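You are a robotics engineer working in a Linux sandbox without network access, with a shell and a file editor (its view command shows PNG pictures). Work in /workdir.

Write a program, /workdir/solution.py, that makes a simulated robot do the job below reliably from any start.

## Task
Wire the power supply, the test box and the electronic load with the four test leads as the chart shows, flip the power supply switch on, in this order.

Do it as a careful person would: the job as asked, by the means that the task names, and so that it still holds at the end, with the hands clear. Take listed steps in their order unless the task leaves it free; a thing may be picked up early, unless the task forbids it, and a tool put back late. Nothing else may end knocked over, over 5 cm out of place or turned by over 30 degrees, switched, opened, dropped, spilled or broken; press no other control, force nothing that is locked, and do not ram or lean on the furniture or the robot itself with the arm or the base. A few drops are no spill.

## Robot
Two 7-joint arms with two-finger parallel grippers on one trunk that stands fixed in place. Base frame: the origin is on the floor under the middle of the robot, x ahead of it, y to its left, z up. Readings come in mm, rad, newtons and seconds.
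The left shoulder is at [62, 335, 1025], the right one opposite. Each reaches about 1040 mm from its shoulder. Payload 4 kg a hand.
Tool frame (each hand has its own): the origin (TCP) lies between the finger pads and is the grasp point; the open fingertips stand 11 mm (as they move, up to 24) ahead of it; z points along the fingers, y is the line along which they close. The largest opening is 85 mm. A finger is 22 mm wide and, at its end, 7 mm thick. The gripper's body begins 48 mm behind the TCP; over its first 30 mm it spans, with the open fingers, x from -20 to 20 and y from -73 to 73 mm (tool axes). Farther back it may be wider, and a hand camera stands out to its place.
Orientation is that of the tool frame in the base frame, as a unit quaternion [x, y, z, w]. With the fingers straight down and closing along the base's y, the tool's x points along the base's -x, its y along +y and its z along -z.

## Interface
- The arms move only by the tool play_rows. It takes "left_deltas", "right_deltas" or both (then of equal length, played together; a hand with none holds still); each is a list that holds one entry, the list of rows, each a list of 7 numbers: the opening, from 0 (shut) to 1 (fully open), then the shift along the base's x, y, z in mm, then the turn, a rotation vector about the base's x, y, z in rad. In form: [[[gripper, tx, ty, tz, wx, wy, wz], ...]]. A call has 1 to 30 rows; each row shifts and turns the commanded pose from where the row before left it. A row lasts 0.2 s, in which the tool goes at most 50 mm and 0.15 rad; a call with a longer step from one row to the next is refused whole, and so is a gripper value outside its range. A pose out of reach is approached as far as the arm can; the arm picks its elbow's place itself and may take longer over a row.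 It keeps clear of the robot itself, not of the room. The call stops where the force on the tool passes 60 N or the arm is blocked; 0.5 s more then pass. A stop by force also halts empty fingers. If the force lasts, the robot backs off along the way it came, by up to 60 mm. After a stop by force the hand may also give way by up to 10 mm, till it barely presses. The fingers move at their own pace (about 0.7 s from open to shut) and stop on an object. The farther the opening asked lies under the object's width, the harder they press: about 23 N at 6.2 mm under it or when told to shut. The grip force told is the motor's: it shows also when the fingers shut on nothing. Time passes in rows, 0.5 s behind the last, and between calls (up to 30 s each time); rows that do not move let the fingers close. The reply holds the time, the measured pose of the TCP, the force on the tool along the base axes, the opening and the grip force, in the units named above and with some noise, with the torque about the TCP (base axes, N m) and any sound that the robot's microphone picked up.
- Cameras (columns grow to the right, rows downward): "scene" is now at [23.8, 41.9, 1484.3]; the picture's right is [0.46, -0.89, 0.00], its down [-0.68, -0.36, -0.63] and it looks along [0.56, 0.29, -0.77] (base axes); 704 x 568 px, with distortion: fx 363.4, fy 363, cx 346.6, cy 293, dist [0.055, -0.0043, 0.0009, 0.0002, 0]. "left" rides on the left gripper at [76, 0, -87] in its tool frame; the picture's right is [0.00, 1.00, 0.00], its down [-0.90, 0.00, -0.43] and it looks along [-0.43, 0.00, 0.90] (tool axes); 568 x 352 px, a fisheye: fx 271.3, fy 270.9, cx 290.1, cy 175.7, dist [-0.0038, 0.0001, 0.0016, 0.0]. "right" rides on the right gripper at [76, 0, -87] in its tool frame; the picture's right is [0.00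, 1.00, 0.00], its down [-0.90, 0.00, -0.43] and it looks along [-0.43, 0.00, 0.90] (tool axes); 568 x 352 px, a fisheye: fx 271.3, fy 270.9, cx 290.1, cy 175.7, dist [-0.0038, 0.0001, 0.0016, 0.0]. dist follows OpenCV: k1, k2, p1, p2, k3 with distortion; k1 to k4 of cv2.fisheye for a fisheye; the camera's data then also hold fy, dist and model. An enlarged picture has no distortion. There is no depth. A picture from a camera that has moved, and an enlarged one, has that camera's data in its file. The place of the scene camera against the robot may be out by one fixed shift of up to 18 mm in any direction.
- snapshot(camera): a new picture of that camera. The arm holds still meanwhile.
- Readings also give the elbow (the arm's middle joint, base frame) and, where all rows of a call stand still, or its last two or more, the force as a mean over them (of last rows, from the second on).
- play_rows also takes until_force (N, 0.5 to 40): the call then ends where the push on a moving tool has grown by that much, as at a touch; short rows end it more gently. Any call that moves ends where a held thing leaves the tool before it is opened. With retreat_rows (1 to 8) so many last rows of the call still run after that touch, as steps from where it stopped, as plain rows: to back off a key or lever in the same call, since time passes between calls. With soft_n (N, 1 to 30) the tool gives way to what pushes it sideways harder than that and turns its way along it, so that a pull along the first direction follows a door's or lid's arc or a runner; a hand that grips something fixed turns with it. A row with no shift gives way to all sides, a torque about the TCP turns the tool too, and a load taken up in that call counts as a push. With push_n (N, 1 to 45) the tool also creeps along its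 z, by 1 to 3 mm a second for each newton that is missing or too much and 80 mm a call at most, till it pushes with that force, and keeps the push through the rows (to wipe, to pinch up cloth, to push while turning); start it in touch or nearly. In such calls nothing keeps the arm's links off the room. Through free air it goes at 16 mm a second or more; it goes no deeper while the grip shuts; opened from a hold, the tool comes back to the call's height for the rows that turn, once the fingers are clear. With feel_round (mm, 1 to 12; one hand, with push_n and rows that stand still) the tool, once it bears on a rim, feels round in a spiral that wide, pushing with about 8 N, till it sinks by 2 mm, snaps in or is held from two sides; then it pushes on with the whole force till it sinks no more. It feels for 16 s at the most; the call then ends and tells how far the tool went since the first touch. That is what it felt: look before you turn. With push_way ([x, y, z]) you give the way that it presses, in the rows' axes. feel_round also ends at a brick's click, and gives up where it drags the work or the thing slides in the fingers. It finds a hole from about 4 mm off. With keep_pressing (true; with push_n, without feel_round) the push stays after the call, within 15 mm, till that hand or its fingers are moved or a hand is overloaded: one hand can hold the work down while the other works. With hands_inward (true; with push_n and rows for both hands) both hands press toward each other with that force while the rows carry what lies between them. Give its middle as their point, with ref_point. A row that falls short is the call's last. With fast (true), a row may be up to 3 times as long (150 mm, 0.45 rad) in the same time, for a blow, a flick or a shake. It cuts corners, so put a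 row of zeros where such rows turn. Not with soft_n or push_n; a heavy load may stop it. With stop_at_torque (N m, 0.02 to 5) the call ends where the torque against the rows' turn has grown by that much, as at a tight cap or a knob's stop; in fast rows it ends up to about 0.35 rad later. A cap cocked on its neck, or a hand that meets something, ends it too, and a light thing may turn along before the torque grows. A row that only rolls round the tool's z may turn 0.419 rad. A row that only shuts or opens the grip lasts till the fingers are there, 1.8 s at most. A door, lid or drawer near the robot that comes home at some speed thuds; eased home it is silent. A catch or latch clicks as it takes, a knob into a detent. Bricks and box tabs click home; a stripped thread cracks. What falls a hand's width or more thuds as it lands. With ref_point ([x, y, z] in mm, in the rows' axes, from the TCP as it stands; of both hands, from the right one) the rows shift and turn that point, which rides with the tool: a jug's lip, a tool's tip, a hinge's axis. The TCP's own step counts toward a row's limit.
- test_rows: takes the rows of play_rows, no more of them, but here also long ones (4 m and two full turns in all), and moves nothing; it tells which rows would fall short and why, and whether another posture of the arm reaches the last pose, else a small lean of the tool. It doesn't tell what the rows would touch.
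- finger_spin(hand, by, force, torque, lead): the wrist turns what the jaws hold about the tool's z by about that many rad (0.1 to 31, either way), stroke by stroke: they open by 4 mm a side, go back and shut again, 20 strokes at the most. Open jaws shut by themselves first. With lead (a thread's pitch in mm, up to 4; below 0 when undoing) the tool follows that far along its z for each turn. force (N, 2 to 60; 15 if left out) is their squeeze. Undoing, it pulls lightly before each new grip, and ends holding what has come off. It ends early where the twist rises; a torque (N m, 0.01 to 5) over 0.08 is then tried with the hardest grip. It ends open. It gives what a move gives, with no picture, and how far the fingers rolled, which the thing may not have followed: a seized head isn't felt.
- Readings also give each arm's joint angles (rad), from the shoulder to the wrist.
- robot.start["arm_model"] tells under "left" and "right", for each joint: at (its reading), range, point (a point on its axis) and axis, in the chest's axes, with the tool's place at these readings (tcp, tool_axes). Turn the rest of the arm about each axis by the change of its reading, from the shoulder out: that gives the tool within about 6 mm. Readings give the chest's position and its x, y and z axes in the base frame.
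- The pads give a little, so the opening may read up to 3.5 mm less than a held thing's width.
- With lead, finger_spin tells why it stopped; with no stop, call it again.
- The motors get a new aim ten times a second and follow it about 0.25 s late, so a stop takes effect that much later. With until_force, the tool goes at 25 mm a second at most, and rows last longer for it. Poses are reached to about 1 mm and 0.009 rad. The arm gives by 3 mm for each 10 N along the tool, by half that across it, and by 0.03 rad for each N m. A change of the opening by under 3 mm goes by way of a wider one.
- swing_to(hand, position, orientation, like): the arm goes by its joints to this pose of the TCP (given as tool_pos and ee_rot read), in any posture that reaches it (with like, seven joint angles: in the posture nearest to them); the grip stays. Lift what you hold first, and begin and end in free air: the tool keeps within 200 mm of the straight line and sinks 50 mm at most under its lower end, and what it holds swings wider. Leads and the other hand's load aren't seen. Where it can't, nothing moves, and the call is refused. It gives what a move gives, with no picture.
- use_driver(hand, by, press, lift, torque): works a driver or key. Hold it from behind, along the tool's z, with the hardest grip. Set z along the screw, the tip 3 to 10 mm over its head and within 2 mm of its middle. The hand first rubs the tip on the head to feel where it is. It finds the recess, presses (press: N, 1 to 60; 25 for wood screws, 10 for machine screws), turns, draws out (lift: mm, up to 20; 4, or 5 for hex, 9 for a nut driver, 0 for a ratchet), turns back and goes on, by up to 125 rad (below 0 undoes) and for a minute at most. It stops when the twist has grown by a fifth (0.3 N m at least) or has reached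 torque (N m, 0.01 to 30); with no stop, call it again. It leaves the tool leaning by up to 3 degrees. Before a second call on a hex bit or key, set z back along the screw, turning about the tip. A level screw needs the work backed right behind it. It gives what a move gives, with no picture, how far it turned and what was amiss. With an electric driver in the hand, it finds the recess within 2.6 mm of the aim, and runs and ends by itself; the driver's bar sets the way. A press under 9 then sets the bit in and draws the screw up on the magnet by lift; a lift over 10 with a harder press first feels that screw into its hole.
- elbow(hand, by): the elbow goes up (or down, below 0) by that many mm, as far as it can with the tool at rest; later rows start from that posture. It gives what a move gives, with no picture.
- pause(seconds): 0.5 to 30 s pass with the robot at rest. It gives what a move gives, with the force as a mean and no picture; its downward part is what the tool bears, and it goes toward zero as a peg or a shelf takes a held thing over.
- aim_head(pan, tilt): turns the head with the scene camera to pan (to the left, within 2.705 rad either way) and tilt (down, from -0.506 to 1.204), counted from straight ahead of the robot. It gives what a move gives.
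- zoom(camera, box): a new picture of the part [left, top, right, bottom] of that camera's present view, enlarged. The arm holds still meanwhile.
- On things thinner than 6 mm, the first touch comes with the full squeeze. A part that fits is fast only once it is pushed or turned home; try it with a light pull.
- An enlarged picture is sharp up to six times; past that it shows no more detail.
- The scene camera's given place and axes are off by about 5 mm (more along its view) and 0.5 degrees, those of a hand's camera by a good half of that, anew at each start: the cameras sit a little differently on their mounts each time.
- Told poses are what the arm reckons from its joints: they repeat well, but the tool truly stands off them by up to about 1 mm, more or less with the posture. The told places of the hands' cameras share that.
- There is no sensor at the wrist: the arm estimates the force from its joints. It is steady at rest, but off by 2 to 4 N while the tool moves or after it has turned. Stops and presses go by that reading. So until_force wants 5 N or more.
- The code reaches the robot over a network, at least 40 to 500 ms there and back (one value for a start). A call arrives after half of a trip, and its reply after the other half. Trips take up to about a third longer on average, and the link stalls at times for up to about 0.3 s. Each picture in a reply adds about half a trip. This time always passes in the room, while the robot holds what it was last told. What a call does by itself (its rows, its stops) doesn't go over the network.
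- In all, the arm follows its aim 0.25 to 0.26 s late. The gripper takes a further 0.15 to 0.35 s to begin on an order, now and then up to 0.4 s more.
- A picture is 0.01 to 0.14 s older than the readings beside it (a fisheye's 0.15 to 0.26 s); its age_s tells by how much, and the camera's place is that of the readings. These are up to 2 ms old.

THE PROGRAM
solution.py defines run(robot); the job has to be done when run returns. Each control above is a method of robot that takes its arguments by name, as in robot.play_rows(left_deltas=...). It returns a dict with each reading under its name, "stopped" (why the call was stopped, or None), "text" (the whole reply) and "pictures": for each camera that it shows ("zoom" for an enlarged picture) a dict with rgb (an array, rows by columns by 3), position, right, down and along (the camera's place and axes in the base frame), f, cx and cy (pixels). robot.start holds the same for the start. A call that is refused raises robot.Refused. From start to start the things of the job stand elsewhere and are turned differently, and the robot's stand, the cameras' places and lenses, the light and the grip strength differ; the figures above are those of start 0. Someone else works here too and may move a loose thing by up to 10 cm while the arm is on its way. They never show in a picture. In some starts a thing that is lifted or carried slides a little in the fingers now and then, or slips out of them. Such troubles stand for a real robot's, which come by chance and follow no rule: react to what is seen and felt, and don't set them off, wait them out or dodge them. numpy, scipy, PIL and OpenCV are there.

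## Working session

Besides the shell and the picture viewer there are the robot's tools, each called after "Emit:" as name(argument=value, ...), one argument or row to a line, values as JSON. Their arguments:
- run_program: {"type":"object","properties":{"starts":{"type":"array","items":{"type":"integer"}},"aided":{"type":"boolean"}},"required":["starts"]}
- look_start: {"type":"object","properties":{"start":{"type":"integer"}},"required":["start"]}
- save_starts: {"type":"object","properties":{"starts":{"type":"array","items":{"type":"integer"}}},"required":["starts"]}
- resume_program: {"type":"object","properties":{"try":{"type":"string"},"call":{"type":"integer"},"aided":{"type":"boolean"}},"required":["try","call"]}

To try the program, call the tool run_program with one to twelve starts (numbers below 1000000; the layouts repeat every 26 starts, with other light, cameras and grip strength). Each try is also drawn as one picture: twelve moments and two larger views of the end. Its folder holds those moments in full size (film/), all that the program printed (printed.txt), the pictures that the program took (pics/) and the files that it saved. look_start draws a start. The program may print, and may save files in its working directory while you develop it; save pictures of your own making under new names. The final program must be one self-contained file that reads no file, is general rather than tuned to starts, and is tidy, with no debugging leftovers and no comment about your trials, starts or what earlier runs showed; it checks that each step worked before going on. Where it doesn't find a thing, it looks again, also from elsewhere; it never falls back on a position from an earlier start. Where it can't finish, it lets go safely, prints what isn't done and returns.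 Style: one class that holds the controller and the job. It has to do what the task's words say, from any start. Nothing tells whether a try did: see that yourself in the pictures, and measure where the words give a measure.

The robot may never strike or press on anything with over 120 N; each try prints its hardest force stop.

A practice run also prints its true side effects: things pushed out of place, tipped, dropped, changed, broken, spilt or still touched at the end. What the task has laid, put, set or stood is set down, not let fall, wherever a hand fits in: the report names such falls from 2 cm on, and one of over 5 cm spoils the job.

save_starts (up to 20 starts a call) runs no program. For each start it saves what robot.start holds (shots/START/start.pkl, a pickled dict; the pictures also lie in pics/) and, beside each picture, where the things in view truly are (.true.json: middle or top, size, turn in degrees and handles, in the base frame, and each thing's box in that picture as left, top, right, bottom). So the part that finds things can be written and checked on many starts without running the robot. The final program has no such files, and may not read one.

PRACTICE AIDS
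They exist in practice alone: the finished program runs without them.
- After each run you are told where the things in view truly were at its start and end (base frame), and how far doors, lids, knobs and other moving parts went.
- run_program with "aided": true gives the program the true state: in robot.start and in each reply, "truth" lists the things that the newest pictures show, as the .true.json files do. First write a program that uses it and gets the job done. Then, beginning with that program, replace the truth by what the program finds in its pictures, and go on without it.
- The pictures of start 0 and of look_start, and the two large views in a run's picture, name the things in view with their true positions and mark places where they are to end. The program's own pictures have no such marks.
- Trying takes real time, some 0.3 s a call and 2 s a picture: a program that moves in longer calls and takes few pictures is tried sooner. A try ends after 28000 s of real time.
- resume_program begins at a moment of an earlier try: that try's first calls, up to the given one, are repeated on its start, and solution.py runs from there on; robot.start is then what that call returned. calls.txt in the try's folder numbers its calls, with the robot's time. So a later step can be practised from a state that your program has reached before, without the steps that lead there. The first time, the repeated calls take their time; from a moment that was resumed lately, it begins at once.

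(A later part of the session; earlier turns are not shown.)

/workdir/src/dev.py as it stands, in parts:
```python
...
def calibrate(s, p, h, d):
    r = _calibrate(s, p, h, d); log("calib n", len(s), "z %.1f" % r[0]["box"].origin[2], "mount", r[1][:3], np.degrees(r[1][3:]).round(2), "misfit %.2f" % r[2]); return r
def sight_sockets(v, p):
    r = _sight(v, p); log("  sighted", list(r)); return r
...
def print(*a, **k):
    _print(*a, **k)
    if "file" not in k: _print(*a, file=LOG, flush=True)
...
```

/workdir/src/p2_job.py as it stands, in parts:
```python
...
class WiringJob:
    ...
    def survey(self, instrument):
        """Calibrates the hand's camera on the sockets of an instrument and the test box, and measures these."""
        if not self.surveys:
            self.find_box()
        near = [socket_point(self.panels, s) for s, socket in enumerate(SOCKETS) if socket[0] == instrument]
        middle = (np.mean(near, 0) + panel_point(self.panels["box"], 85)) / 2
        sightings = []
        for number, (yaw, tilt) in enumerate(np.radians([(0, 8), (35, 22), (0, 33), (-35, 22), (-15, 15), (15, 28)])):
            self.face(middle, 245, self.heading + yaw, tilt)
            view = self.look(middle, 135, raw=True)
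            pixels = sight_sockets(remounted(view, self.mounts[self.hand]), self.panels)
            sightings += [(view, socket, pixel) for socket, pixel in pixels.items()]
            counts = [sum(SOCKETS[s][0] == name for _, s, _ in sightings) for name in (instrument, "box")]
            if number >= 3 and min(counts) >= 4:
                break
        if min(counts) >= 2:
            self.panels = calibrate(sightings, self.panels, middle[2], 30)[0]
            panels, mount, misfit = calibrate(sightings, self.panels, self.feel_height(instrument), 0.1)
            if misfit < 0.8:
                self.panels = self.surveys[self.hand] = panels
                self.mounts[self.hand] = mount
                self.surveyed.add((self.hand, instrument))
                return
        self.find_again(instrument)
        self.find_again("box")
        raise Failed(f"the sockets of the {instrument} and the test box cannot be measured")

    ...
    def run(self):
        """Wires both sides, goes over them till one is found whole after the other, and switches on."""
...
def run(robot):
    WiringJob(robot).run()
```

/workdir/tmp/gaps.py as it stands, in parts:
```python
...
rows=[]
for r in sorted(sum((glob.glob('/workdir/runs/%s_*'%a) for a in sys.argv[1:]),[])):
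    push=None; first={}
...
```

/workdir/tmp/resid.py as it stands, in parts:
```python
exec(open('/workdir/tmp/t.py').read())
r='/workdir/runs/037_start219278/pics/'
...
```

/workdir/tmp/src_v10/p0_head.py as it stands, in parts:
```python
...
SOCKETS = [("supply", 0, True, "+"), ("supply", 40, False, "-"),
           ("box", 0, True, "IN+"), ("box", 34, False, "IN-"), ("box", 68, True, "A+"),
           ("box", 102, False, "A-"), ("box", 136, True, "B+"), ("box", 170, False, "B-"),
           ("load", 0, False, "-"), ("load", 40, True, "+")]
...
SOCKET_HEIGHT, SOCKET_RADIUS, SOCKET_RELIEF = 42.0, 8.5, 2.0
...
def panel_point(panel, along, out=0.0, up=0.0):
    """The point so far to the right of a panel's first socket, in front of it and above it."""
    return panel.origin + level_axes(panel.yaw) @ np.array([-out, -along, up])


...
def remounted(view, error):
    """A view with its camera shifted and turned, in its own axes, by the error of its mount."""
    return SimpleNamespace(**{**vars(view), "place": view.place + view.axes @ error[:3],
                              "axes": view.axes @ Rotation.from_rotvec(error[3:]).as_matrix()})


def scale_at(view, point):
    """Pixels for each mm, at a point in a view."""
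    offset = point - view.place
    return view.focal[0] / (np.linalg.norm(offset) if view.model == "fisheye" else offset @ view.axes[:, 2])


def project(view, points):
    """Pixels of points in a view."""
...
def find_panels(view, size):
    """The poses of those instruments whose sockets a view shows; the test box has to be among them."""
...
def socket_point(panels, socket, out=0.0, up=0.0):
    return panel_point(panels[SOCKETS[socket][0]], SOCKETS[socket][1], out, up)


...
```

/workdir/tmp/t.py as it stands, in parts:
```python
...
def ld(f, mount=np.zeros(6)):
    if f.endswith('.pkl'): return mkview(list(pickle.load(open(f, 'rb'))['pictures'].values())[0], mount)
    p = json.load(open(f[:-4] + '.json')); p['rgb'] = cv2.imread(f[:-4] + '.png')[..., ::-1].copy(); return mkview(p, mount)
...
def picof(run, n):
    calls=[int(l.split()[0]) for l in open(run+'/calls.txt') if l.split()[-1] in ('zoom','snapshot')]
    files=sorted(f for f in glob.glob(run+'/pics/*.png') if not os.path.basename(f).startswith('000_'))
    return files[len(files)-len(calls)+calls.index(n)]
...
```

```bash
cd /workdir && sed -n 903,1297p solution.py
```

```text
    def take_over(self, instrument):
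        """Makes the hand that is nearest to an instrument the working one."""
        hand = min(SIDE, key=lambda h: np.linalg.norm(self.shoulder(h) - self.panels[instrument].origin))
        if hand != self.hand:
            self.park()
            self.hand = hand
        self.panels = self.surveys.get(hand, self.panels)

    # Finding and picking up plugs

    def on_table(self, point):
        """The point's place at the height of a lying plug's axis."""
        return np.r_[point[:2], self.panels["box"].origin[2] - SOCKET_HEIGHT + PLUG_RADIUS]

    def fits(self, place, yaw, tilt, margin=0.0):
        """Whether the hand can be turned to a heading, and finds room at a place."""
        points = place + hand_points(NARROW_OPENING) @ tool_axes(yaw, tilt).T
        return abs(wrap(yaw - self.heading)) < 1.75 and clear_of(self.panels, self.seated, points, margin)

    def see_plugs(self, centre, yaw, half, colours):
        """The loose plugs of these colours that the hand's camera sees on the table around centre."""
        ground = map_table(self.look(centre, 1.05 * half), centre, yaw, half, self.panels, self.seated)
        plugs = [plug for colour in colours for plug in lying_plugs(ground, colour, self.wiring[colour])]
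        for plug in plugs:
            plug.awkward = not self.fits(plug.front - level_axes(plug.yaw) @ HOLD, plug.yaw, TILT)
            plug.free = not plug.awkward and sum(plug.clutter.values()) < 5
        return plugs

    def see_from_above(self, place, colours):
        centre = self.on_table(place)
        self.face(centre, 360, self.heading, 0.0, slope=-0.26)
        return self.see_plugs(centre, self.heading, 165, colours)

    def find_loose_plugs(self, sockets):
        """Looks down on the table, from several places if need be, for the plugs that these sockets lack."""
        wanted = list(sockets.values())
        home = np.mean([socket_point(self.panels, s, out=130) for s in sockets], 0)
        known = [p.middle for colour in set(wanted) for p in self.last_seen.get(colour, [])]
        places = [np.mean(known, 0)] if known else []
        places += [home + level_axes(self.heading) @ [ahead, left, 0] for ahead, left in
                   ((0, 0), (0, -170), (0, 170), (-130, 0), (-130, -170), (-130, 170))]
        plugs = []
        for place in places:
            seen = sorted(plugs + self.see_from_above(place, set(wanted)), key=lambda plug: -plug.score)
            plugs = [plug for rank, plug in enumerate(seen)
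                     if all(np.linalg.norm(plug.middle - better.middle) > 10 for better in seen[:rank])]
            best = {colour: [p for p in plugs if p.colour == colour][:wanted.count(colour)] for colour in wanted}
            self.last_seen.update(best)
            if sum(plug.score > 0.73 for own in best.values() for plug in own) == len(wanted):
                break
        return [plug for colour in set(wanted) for plug in self.last_seen.get(colour, [])]

    def pick_up(self, plug):
        """Grips a lying plug by its barrel, after a close look at it, and lifts it; tells whether that worked."""
        self.openings[self.hand] = NARROW_OPENING
        above = plug.front - level_axes(plug.yaw) @ HOLD + 85 * UP
        try:
            self.move(above + 30 * UP, tool_axes(plug.yaw, TILT))
            self.move(above)
            seen = self.see_plugs(plug.middle, plug.yaw, 50, [plug.colour])
            seen = [p for p in seen if np.linalg.norm(p.front - plug.front) < 10 and p.free]
            if not seen:
                raise Failed(f"the {plug.colour} plug does not lie free where it was seen")
            place, axes = seen[0].front - level_axes(seen[0].yaw) @ HOLD, tool_axes(seen[0].yaw, TILT)
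            self.move(place + 60 * UP, axes)
            if self.reach(place + 18 * UP, pace=5, until_force=8):
                self.reach(place, pace=4, until_force=8)
            if self.pose()[0][2] > place[2] + 3:
                raise Failed(f"something lies in the way of the {plug.colour} plug")
            self.put_back = place, axes
            self.grip(0.0)
            if abs(self.width() - 2 * PLUG_RADIUS) > 1.2:
                raise Failed(f"the fingers did not get the {plug.colour} plug alone")
            self.move(place + (SOCKET_HEIGHT + 5) * UP, pace=15)
            return True
        except Failed as failure:
            print(f"Looking again: {failure}.")
            self.let_go()
            return False

    def cable_grip(self, plug, behind):
        """The place on a plug's cable, about so far behind it, and the heading at which the fingers find room."""
        middle, grips = self.heading + 0.15 * np.sign(wrap(plug.yaw - self.heading)), []
        for number in range(5, len(plug.cable) - 3):
            spot, along = plug.cable[number], plug.cable[number - 3] - plug.cable[number + 3]
            yaw = middle + wrap(2 * (np.arctan2(along[1], along[0]) - middle)) / 2
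            room = room_at(plug, spot + patch(-12, 12, 3, CABLE_OPENING / 2 + 7) @ level_axes(yaw)[:, :2].T).min()
            if self.fits(spot + (FINGER_CORNER[2] - PLUG_RADIUS) * UP, yaw, 0.0, 3):
                doubts = (room < 1) + sum(np.linalg.norm(spot - miss) < 25 for miss in self.misses)
                grips.append((min(room, 4) - 4 * doubts - 0.025 * abs(4 * number - behind), spot, yaw))
        if not grips:
            raise Failed(f"the cable of the {plug.colour} plug cannot be reached")
        return max(grips, key=lambda grip: grip[0])[1:]

    def free_place(self, plug, spot, yaw, least):
        """The shift, of at least so many mm, and the turn of a grip on a plug's cable that lay the plug free."""
        shifts = np.array([[x, y, 0.0] for x, y in itertools.product(range(-120, 121, 8), repeat=2)])
        shifts = shifts[np.linalg.norm(shifts, axis=1) > least]
        passing = room_at(plug, spot + np.linspace(0, 1, 20)[:, None] * shifts[:, None]).min(1)
        effort = np.linalg.norm(shifts, axis=1) / 60 + np.maximum(12 - passing, 0) / 4
        lead = plug.front - spot
        limp = max(np.linalg.norm(lead) / 75 - 1, 0)  # a long stretch of cable passes on a pull, but no push or turn
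        effort += limp * 4 * (1 + unit(shifts) @ unit(lead))
        for socket in self.seated & set(self.wiring[plug.colour]):
            span = np.linalg.norm(spot + shifts - socket_point(self.panels, socket), axis=1)
            effort += np.maximum(span + np.linalg.norm(lead) - 0.9 * CABLE_LENGTH, 0) / 10
        body = np.linspace(plug.front + PIN * plug.way, plug.front - (BARREL + BOOT) * plug.way, 8) - spot
        options = []
        for turn in np.linspace(-1.7, 1.7, 18) - wrap(yaw - self.heading):
            room = room_at(plug, spot + shifts[:, None] + body @ level_axes(turn).T).min(1)
            askew = wrap(plug.yaw - self.heading) + turn
            costs = effort + np.maximum(34 - room, 0) / 5 + (0.4 + 4 * limp) * abs(turn) + askew ** 2
            options += [(cost, shift, turn) for cost, shift in zip(costs, shifts)]
        options.sort(key=lambda option: option[0])
        for _, shift, turn in options[:1000]:
            front = spot + shift + level_axes(turn) @ lead
            if self.fits(front - level_axes(plug.yaw + turn) @ HOLD, plug.yaw + turn, TILT, 12):
                return shift, turn
        return options[0][1:]

    def draw_out(self, plug, behind, least):
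        """Takes a plug that cannot be picked up where it lies to a free place, by its cable."""
        seen = self.see_from_above(plug.front - 50 * plug.way, [plug.colour])
        plug = next((p for p in seen if np.linalg.norm(p.front - plug.front) < 10), plug)
        spot, yaw = self.cable_grip(plug, behind)
        shift, turn = self.free_place(plug, spot, yaw, least)
        place = spot + (FINGER_CORNER[2] - PLUG_RADIUS + 0.3) * UP
        self.openings[self.hand] = CABLE_OPENING
        self.move(place + 110 * UP, tool_axes(yaw, 0.0))
        self.move(place + 60 * UP)
        if self.reach(place + 12 * UP, pace=5, until_force=8):
            self.reach(place, pace=3, until_force=6)
            self.grip(0.0)
        if 0.5 < self.width() < 2 * CABLE:
            self.step(7 * UP)
            self.step(shift, turn * UP, pace=3, until_force=6)
            self.step(-6 * UP, pace=3, until_force=6)
        else:
            self.misses.append(spot)
        self.release(CABLE_OPENING)
        self.lift_clear()

    def release(self, opening=NARROW_OPENING - 1):
        """Opens the fingers a little and draws them off what they held."""
        self.put_back = None
        self.grip(opening)
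        self.step(-50 * self.pose()[1][:, 2], pace=15)

    def lift_clear(self):
        """Lifts the empty hand high; a lead that is taut round the fingers is slackened toward the panels first."""
        low, axes = self.pose()
        for _ in range(5):
            if self.rise(200, pace=6, until_force=8):
                return
            nearer = low + 20 * level_axes(self.heading)[:, 0]
            if clear_of(self.panels, self.seated, nearer + hand_points(self.width()) @ axes.T, 5):
                low = nearer
            self.reach(low, pace=6, until_force=12)
            self.grip(self.openings[self.hand] + 4)

    def let_go(self):
        """Sets down whatever the fingers hold where it was taken from, and takes the hand off."""
        if self.put_back and self.width() > 2:
            place, axes = self.put_back
            position = self.pose()[0]
            if position[2] > place[2] + 10:
                ahead = level_axes(self.heading)[:, 0]
                self.step(ahead * min(0.0, (place - position) @ ahead), pace=5, until_force=15)
                self.reach(place + (SOCKET_HEIGHT + 5) * UP, axes, pace=25)
                self.reach(place + UP, pace=5, until_force=6)
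        self.release()
        self.lift_clear()

    # Plugging in

    def approach(self, socket):
        """The heading into a socket and the hand's lean there."""
        return self.panels[SOCKETS[socket][0]].yaw, LEANS.get(socket, 0.0)

    def place_plug(self, held, front, socket, **options):
        """Brings a plug, held at that pose in the tool's axes, to a place, level and pointing into a socket."""
        yaw, lean = self.approach(socket)
        _, left, up = tool_axes(0, TILT, lean) @ held.way
        fix = Rotation.from_euler("zy", [-left, min(up, 0.12)]).as_matrix()
        axes = level_axes(yaw) @ fix @ tool_axes(0, TILT, lean)
        self.move(front - axes @ held.front, axes, **options)
        if abs(self.width() - 2 * PLUG_RADIUS) > 1.5:
            self.tried = None
            raise Failed("the plug slipped out of the fingers")

    def see_held_plug(self):
        """A view of the held plug, and its pose in the tool's axes as seen there."""
        position, axes = self.pose()
        front = position + axes @ WELL_HELD.front
        view = self.look(front, 34)
        front, way, quality = fit_plug(view, front, axes @ tool_axes(0, TILT).T)
        return view, SimpleNamespace(front=(front - position) @ axes, way=way @ axes, quality=quality)

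    def track(self, view, socket, share):
        """Shifts an instrument's place to where a view shows the rim of its socket; returns the socket's pixel."""
        panel, expected = self.panels[SOCKETS[socket][0]], socket_point(self.panels, socket)
        pixel = socket_pixel(view, expected, panel.yaw, share)
        if pixel is not None:
            panel.origin = panel.origin + on_plane(view, pixel, expected, UP) - expected
        return pixel

    def plug_in(self, socket):
        """Carries the held plug to a socket, finds the hole, pushes the plug home and lets go of it."""
        yaw = self.approach(socket)[0]
        ahead, left, _ = level_axes(yaw).T
        target, plane = socket_point(self.panels, socket), UP
        position, axes = self.pose()
        offset = position + axes @ WELL_HELD.front - target
        if abs(offset @ left) > 12:
            self.move(position - ahead * max(0.0, offset @ ahead + CARRY_OUT), pace=25)
            self.place_plug(WELL_HELD, target - CARRY_OUT * ahead + 12 * UP, socket, pace=25)
        for sideways, upward in ((0, 0), (0, 0), (0, 1.5), (0, -1.5), (1.5, 0), (-1.5, 0)):
            self.place_plug(WELL_HELD, target - STANDOFF * ahead, socket, pace=15)
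            view, held = self.see_held_plug()
            slip, pitch = (tool_axes(0, TILT) @ held.front - HOLD)[0], (tool_axes(0, TILT) @ held.way)[2]
            if held.quality < 0.6 or not -6 < slip < 12 or not -0.4 < pitch < 0.2:
                raise Failed("the plug sits badly in the fingers")
            pixel = socket_pixel(view, target, yaw, 0.25)
            if pixel is not None:
                target = on_plane(view, pixel, target, plane)
            self.place_plug(held, target - (PIN + 4) * ahead + sideways * left + upward * UP, socket, pace=10)
            self.snapped = False
            self.step(ahead * 19, pace=2, until_force=7)
            gap = self.gap(target, held.front, ahead)
            if gap > PIN - 5:
                target, plane = target - (gap - PIN) * ahead, ahead
            elif self.push_home(socket, target):
                return self.release()
            self.step(ahead * (self.gap(target, held.front, ahead) - PIN - 12), pace=8)
        raise Failed("the plug does not find its socket")

    def gap(self, target, point, ahead):
        """How far a point that rides with the tool is in front of a target."""
        position, axes = self.pose()
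        return (target - position - axes @ point) @ ahead

    def push_home(self, socket, target):
        """Pushes a plug till it snaps in and bottoms, too lightly to shift the instrument; tells whether it snapped."""
        ahead = level_axes(self.approach(socket)[0])[:, 0]
        rest, aim = self.force(), self.pose()[0] @ ahead
        for push in [4.0] + [2.0] * 10:
            before, load = self.pose()[0] @ ahead, self.force() - rest
            self.step(push * ahead + RELIEF * (load - (load @ ahead) * ahead))
            aim += push
            lag = aim - self.pose()[0] @ ahead
            pressure = ((rest - self.force()) @ ahead + lag / GIVE) / 2
            sliding = self.pose()[0] @ ahead - before > 0.7
            most = 8.0 if self.snapped and not sliding else SAFE_PUSH[SOCKETS[socket][0]]
            if pressure > most + 2 * sliding or self.gap(target, FINGER_CORNER, ahead) < 0:
                break
        self.step(-GIVE * max(pressure, 0.0) * ahead)
        return self.snapped

    def see_socket(self, socket):
        """How far the plug in a socket stands out; None if there is no plug."""
        for turn in (0.0, 0.25, -0.25):
            yaw = self.approach(socket)[0]
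            self.face(socket_point(self.panels, socket, out=20), 190, yaw + turn, TILT, slope=-0.06)
            view = self.look(socket_point(self.panels, socket, out=20), 36)
            self.track(view, socket, 0.3)
            gap, quality = plug_in_socket(view, socket_point(self.panels, socket), yaw)
            if quality > 0.57:
                return gap
            if self.track(view, socket, 0.8) is not None:
                break
            if not turn:
                self.find_again(SOCKETS[socket][0])
        return None

    def pull_out(self, socket, gap):
        """Grips the plug that stands so far out of a socket, and pulls it right out."""
        yaw, lean = self.approach(socket)
        ahead, axes = level_axes(yaw)[:, 0], tool_axes(yaw, TILT, lean)
        target = socket_point(self.panels, socket)
        place = target - (gap + 2) * ahead - axes @ WELL_HELD.front
        self.openings[self.hand] = NARROW_OPENING - 1
        self.move(place - 45 * axes[:, 2], axes)
        if not self.reach(place, pace=5, until_force=8):
            raise Failed("a plug cannot be reached in its socket")
        self.put_back = self.on_table(target - 90 * ahead) - level_axes(yaw) @ HOLD, tool_axes(yaw, TILT)
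        self.grip(0.0)
        self.step((gap - STANDOFF) * ahead, pace=3)

    def confirm(self, socket):
        """Notes whether a socket has its plug; one that stands out is pulled and plugged in again."""
        self.seated.discard(socket)
        for _ in range(3):
            gap = self.see_socket(socket)
            if gap is None:
                return
            if gap < 2.8:
                return self.seated.add(socket)
            self.pull_out(socket, gap)
            self.plug_in(socket)
        raise Failed("a plug does not stay in its socket")

    def plug_next(self, empty):
        """Fills one of the empty sockets, if need be after drawing its plug out from among the leads."""
        for behind, least in ((20, 20), (20, 40), (20, 60), (80, 40), (130, 60), (20, 80), (50, 20)):
            moves = plan_moves(self.find_loose_plugs(empty), self.wiring, self.seated, self.panels)
            if not moves:
                raise Failed(f"no loose {' or '.join(set(empty.values()))} plug is to be seen")
            plug, socket = moves[0]
            tried_in_vain = self.tried and np.linalg.norm(self.tried.front - plug.front) < 10
            self.tried = plug if plug.free else None
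            if tried_in_vain or not plug.free:
                self.draw_out(plug, behind, least)
            elif self.pick_up(plug):
                self.plug_in(socket)
                self.tried = None
                self.last_seen[plug.colour] = [p for p in self.last_seen[plug.colour] if p is not plug]
                return self.confirm(socket)
            if self.in_doubt:
                return
        raise Failed(f"the {plug.colour} plug cannot be picked up")

    def wire(self, instrument):
        """Makes the leads join an instrument to the test box; tells whether they were found to do so already."""
        sockets = {socket: colour for colour, ends in self.wiring.items() for socket in ends
                   if any(SOCKETS[end][0] == instrument for end in ends)}
        self.take_over(instrument)
        failures = 0
        for attempt in range(20):
            try:
                if (self.hand, instrument) not in self.surveyed:
                    self.survey(instrument)
                if self.in_doubt or self.seated >= set(sockets):
                    for socket in sorted(sockets):
                        self.confirm(socket)
                    self.in_doubt = False
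                if self.seated >= set(sockets):
                    return attempt == 0
                self.plug_next({socket: colour for socket, colour in sockets.items() if socket not in self.seated})
            except Failed as failure:
                failures += 1
                if failures > 6:
                    raise
                print(f"Trying again: {failure}.")
                self.let_go()
                self.in_doubt = True
        raise Failed(f"the leads of the {instrument} do not stay in")

    # Switching on

    def display_lit(self):
        """Whether the supply's display shows digits that outshine the panel above them."""
        panel = self.panels["supply"]
        self.face(panel_point(panel, 0, up=30), 200, panel.yaw, 1.3 * TILT)
        view = self.look(panel_point(panel, 0, up=40), 45)
        digits, ground = (pick(view.rgb, project(view, [[panel_point(panel, along, up=up) for along in range(-28, 29)]
                                                        for up in ups]))[..., 1] for ups in (range(37, 47), (57, 58)))
        return np.percentile(digits, 90) > 0.8 * np.median(ground)

    def switch_on(self):
        """Presses the "I" half of the supply's rocker with the shut fingers till the display lights up."""
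        self.take_over("supply")
        panel = self.panels["supply"]
        ahead, axes = level_axes(panel.yaw)[:, 0], tool_axes(panel.yaw, 1.3 * TILT)
        self.openings[self.hand] = 0.0
        for travel, most in ((24, 8), (25.5, 11), (27, 14)):
            self.rise(130)
            start = panel_point(panel, ROCKER + 7, out=25) - axes @ FINGER_CORNER
            self.move(start - 90 * axes[:, 2], axes)
            self.move(start, pace=15)
            self.step(travel * ahead, pace=2, until_force=most)
            self.reach(start, pace=12)
            if self.display_lit():
                return
        raise Failed("the supply does not come on")

    def run(self):
        """Wires both sides, goes over them till one is found whole after the other, and switches on."""
        try:
            for self.hand in SIDE:
                self.park()
            self.find_bench()
            if not any(self.wire(instrument) for instrument in ("supply", "load") * 3):
                raise Failed("the leads do not stay in")
            self.switch_on()
        except Exception as failure:
            empty = [f"{name} {label}" for socket, (name, _, _, label) in enumerate(SOCKETS)
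                     if socket not in self.seated and any(socket in ends for ends in self.wiring.values())]
            print(f"Not done: {failure}. The supply is not switched on.",
                  f"Sockets without their plug: {', '.join(empty) or 'none'}." if self.wiring else "Nothing is wired.")
            self.let_go()
        self.park()


def run(robot):
    WiringJob(robot).run()
```

```bash
cd /workdir && python - <<'E'
import glob,re,numpy as np
rows=[]
for f in sorted(glob.glob('runs/*/printed.txt')):
    n=int(f[5:8])
    if n<19: continue
    L=[l for l in open(f) if 'calib n' in l]
    m=[float(re.search(r'misfit ([\d.]+)',l).group(1)) for l in L]
    if m: rows.append((f.split('/')[1],m[1::2]))
allm=np.array([x for _,m in rows for x in m])
print(len(rows),len(allm),np.percentile(allm,[50,75,90,95,99,100]))
for r,m in sorted(rows,key=lambda r:-max(r[1] or [0]))[:16]: print(r,m)
E
grep -n -i "cannot be measured" -B8 -A8 runs/026_start81879/printed.txt | cut -c1-200
```

```text
1:Trying again: the sockets of the supply and the test box cannot be measured.
2-end [#335 t473 l] [0, 1, 2, 3, 6, 7, 8, 9] real 941Traceback (most recent call last):
  File "<stdin>", line 10, in <module>
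    return _quantile_unchecked(
        a, q, axis, out, overwrite_input, method, keepdims, weights)
    return _ureduce(a,
                    func=_quantile_ureduce_func,
    ...<5 lines>...
                    overwrite_input=overwrite_input,
                    method=method)
    r = func(a, **kwargs)
    result = _quantile(arr,
                       quantiles=q,
    ...<2 lines>...
                       out=out,
                       weights=wgt)
    slices_having_nans = np.isnan(arr[-1, ...])
                                  ~~~^^^^^^^^^
IndexError: index -1 is out of bounds for axis 0 with size 0
```

```bash
cd /workdir && nproc && cat > tmp/misfits.py <<'E'
exec(open('/workdir/tmp/t.py').read())
from multiprocessing import Pool
def one(run):
    try:
        calls=[(int(l.split()[0]),l.split()[-1]) for l in open(run+'/calls.txt')]
        files=sorted(f for f in glob.glob(run+'/pics/*.png') if not os.path.basename(f).startswith('000_'))
        views=[]
        for f in files[:16]:
            views.append(ld(f))
        scene=[v for v in views if v.place[2]>1300]; hand=[v for v in views if v.place[2]<1300]
        v=scene[1]; p=find_panels(v,2*SOCKET_RADIUS*v.focal[0]/950)
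        mid=panel_point(p['box'],85); v=scene[2]; p={**p,**find_panels(v,2*SOCKET_RADIUS*scale_at(v,mid))}
        mid=panel_point(p['box'],85); v=hand[0]; f=find_panels(v,2*SOCKET_RADIUS*scale_at(v,mid))
        off=f['box'].origin-p['box'].origin
        p={n:SimpleNamespace(origin=q.origin+off,yaw=q.yaw) for n,q in p.items()}
        S=[]
        for k,v in enumerate(hand[1:5]): S+=[(v,s,px,k) for s,px in sight_sockets(v,p).items()]
        T=[s[:3] for s in S]
        cnt=[sum(SOCKETS[s[1]][0]==n for s in S) for n in ('supply','box')]
        p1,m,mis=calibrate(T,p,p['box'].origin[2],30)
        p2,m,mis=calibrate(T,p1,782,0.1)
        e=[np.mean([(project(remounted(v,m),socket_point(p2,s))-px)/scale_at(v,socket_point(p2,s)) for v,s,px,k in S if k==n] or [[0,0]],0)[0] for n in range(4)]
        return run.split('/')[-1],mis,cnt,np.round(e,1),m[:3]
    except Exception as ex: return run.split('/')[-1],-1,repr(ex)[:60],None,None
runs=[r for n in ('026','028','029','032','035','036','037') for r in sorted(glob.glob('/workdir/runs/%s_*'%n))]
with Pool(4) as P: R=P.map(one,runs)
ms=np.array([r[1] for r in R if r[1]>0]); print(len(ms),len(R),np.percentile(ms,[10,50,75,90,95,100]))
for r in sorted(R,key=lambda r:-r[1])[:12]+[r for r in R if r[1]<0 or '81879' in r[0]]: print(r[0],round(r[1],2),*r[2:])
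E
OMP_NUM_THREADS=1 timeout 560 python tmp/misfits.py
```

```text
2
76 76 [0.07 0.14 0.18 0.4  0.46 0.85]
037_start219278 0.85 [8, 17] [ 1.1 -0.  -1.9  0.1] [ 3.71  2.71 -8.1 ]
026_start81879 0.8 [7, 15] [-2.1 -0.   0.3  0.1] [ 2.9   3.39 -3.91]
035_start202 0.63 [8, 17] [ 0.6 -0.  -1.3  0.1] [0.61 2.91 0.41]
026_start84768 0.54 [7, 15] [-0.9  0.1  0.1  0.3] [4.1  6.28 0.35]
029_start156026 0.43 [8, 18] [ 0.2  0.  -0.7  0.1] [ 0.68 -0.81  0.69]
026_start87660 0.43 [8, 17] [-0.3 -0.   1.1 -0.1] [ 3.29 -0.13 -0.64]
028_start133280 0.42 [7, 20] [-0.4 -0.   1.  -0. ] [-0.92 -0.96  2.11]
032_start156026 0.4 [8, 18] [ 0.4  0.  -0.5 -0. ] [ 1.2  -0.76  0.6 ]
026_start88623 0.4 [7, 18] [-0.9  0.   0.3  0.1] [ 1.19  0.09 -3.87]
029_start164569 0.37 [7, 18] [-0.4 -0.   0.9 -0. ] [-2.35 -1.45 -4.7 ]
026_start85732 0.32 [8, 18] [-0.1 -0.   0.1  0. ] [-0.42  2.75  2.24]
032_start164569 0.29 [7, 18] [-0.4 -0.   0.6 -0. ] [-2.49 -1.39 -4.63]
026_start81879 0.8 [7, 15] [-2.1 -0.   0.3  0.1] [ 2.9   3.39 -3.91]
```

```bash
cd /workdir && cat > tmp/boxpos.py <<'E'
exec(open('/workdir/tmp/t.py').read())
for run in ['runs/037_start211564','runs/037_start219278','runs/037_start210600']:
    files=sorted(f for f in glob.glob(run+'/pics/*.png') if not os.path.basename(f).startswith('000_'))
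    views=[ld(f) for f in files[:16]]
    scene=[v for v in views if v.place[2]>1300]; hand=[v for v in views if v.place[2]<1300]
    v=scene[1]; p=find_panels(v,2*SOCKET_RADIUS*v.focal[0]/950)
    mid=panel_point(p['box'],85); v=scene[2]; p={**p,**find_panels(v,2*SOCKET_RADIUS*scale_at(v,mid))}
    mid=panel_point(p['box'],85); v=hand[0]; f=find_panels(v,2*SOCKET_RADIUS*scale_at(v,mid))
    off=f['box'].origin-p['box'].origin
    p={n:SimpleNamespace(origin=q.origin+off,yaw=q.yaw) for n,q in p.items()}
    T=[(v,s,px) for v in hand[1:5] for s,px in sight_sockets(v,p).items()]
    p2,m,mis=calibrate(T,calibrate(T,p,p['box'].origin[2],30)[0],782,0.1)
    print(run,round(mis,2)); print({s:socket_point(p2,s)[:2].round(1).tolist() for s in (0,1,2,3,6,7)})
E
python tmp/boxpos.py
sed -i 's/if misfit < 0.8:/if misfit < 1.6:/' src/p2_job.py && ./build.sh && diff solution.py tmp/final_v10.py
```

```text
runs/037_start211564 0.11
{0: [702.0, 139.6], 1: [704.3, 99.7], 2: [676.8, 13.1], 3: [676.5, -20.9], 6: [675.6, -122.9], 7: [675.3, -156.9]}
runs/037_start219278 0.85
{0: [692.5, 196.1], 1: [696.3, 156.3], 2: [677.5, 63.7], 3: [677.7, 29.7], 6: [678.3, -72.3], 7: [678.5, -106.3]}
runs/037_start210600 0.11
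{0: [497.3, 626.2], 1: [525.0, 597.3], 2: [579.0, 523.9], 3: [603.1, 499.9], 6: [675.4, 427.9], 7: [699.5, 404.0]}
1297 solution.py
894c894
<             if misfit < 1.6:
---
>             if misfit < 0.8:
```

Emit:
run_program(
  starts=[219278,81879],
  aided=false,
)

```text
start 219278: the program ran to its end; ended at 684 s after 375 calls; force stops 0; side effects: none; picture: runs/038_start219278/film.png
truly, at the start (base frame, mm): black test lead middle [514.0, 214.0, 744.0]; black plug middle [619.0, 241.0, 746.0], turned -92.0 degrees; black plug middle [618.0, 180.0, 746.0], turned -90.0 degrees; red test lead middle [526.0, 145.0, 744.0]; red plug middle [638.0, 128.0, 746.0], turned -112.0 degrees; red plug middle [605.0, 75.0, 746.0], turned -115.0 degrees; blue test lead middle [469.0, -115.0, 743.0]; blue plug middle [558.0, -56.0, 746.0], turned -74.0 degrees; blue plug middle [579.0, -115.0, 746.0], turned -74.0 degrees; yellow test lead middle [440.0, -261.0, 743.0]; yellow plug middle [525.0, -187.0, 746.0], turned -65.0 degrees; yellow plug middle [545.0, -246.0, 746.0], turned -65.0 degrees; power supply switch middle [690.0, 227.0, 782.0], turned to -12.0 degrees (shut -12.0, open 12.0); new tip middle [535.0, 355.0, 783.0], turned -90.0 degrees; burnt tip middle [615.0, 355.0, 783.0], turned -90.0 degrees; tip stand middle [575.0, 355.0, 751.0], turned 0.0 degrees
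truly, at the end (base frame, mm): black test lead middle [579.0, 93.0, 765.0]; black plug middle [688.0, 152.0, 782.0], turned -85.0 degrees; black plug middle [669.0, 26.0, 782.0], turned -90.0 degrees; red test lead middle [578.0, 128.0, 763.0]; red plug middle [684.0, 191.0, 782.0], turned -85.0 degrees; red plug middle [669.0, 60.0, 782.0], turned -90.0 degrees; blue test lead middle [568.0, -155.0, 762.0]; blue plug middle [669.0, -110.0, 782.0], turned -90.0 degrees; blue plug middle [669.0, -196.0, 782.0], turned -90.0 degrees; yellow test lead middle [573.0, -156.0, 763.0]; yellow plug middle [669.0, -76.0, 782.0], turned -90.0 degrees; yellow plug middle [669.0, -236.0, 782.0], turned -90.0 degrees; power supply switch middle [690.0, 226.0, 782.0], turned to 11.9 degrees (shut -12.0, open 12.0); new tip middle [535.0, 355.0, 783.0], turned -90.0 degrees; sleeve nut middle [490.0, 450.0, 747.0], turned -90.0 degrees; tip sleeve middle [490.0, 520.0, 760.0], turned -90.0 degrees
truly, parts that move: power supply switch turns from -12 (shut) to 12 (open) degrees: -12 at the start, -12 to 11.9 on the way, 11.9 at the end

start 81879: the program ran to its end; ended at 499 s after 358 calls; force stops 0; side effects: none; picture: runs/038_start81879/film.png
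truly, at the start (base frame, mm): black test lead middle [499.0, 170.0, 743.0]; black plug middle [605.0, 170.0, 746.0], turned -107.0 degrees; black plug middle [593.0, 109.0, 746.0], turned -107.0 degrees; red test lead middle [477.0, 14.0, 743.0]; red plug middle [586.0, 44.0, 746.0], turned -90.0 degrees; red plug middle [578.0, -18.0, 746.0], turned -90.0 degrees; blue test lead middle [461.0, -119.0, 743.0]; blue plug middle [553.0, -64.0, 746.0], turned -76.0 degrees; blue plug middle [572.0, -123.0, 746.0], turned -76.0 degrees; yellow test lead middle [497.0, -260.0, 743.0]; yellow plug middle [600.0, -216.0, 746.0], turned -83.0 degrees; yellow plug middle [602.0, -278.0, 746.0], turned -83.0 degrees; power supply switch middle [694.0, 229.0, 782.0], turned to -12.0 degrees (shut -12.0, open 12.0); test box middle [755.0, -25.0, 801.0], turned -90.0 degrees; electronic load middle [767.0, -226.0, 792.0], turned -91.0 degrees; new tip middle [535.0, 355.0, 783.0], turned -90.0 degrees
truly, at the end (base frame, mm): black test lead middle [579.0, 107.0, 763.0]; black plug middle [683.0, 155.0, 782.0], turned -91.0 degrees; black plug middle [669.0, 26.0, 782.0], turned -90.0 degrees; red test lead middle [578.0, 123.0, 764.0]; red plug middle [684.0, 195.0, 782.0], turned -91.0 degrees; red plug middle [669.0, 60.0, 782.0], turned -90.0 degrees; blue test lead middle [577.0, -160.0, 763.0]; blue plug middle [669.0, -110.0, 782.0], turned -90.0 degrees; blue plug middle [686.0, -198.0, 782.0], turned -91.0 degrees; yellow test lead middle [582.0, -161.0, 762.0]; yellow plug middle [669.0, -76.0, 782.0], turned -90.0 degrees; yellow plug middle [685.0, -238.0, 782.0], turned -92.0 degrees; power supply switch middle [694.0, 228.0, 782.0], turned to 12.0 degrees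 (shut -12.0, open 12.0); new tip middle [535.0, 355.0, 783.0], turned -90.0 degrees; sleeve nut middle [490.0, 450.0, 747.0], turned -90.0 degrees; tip sleeve middle [490.0, 520.0, 760.0], turned -90.0 degrees
truly, parts that move: power supply switch turns from -12 (shut) to 12 (open) degrees: -12 at the start, -12 to 12 on the way, 12 at the end
```

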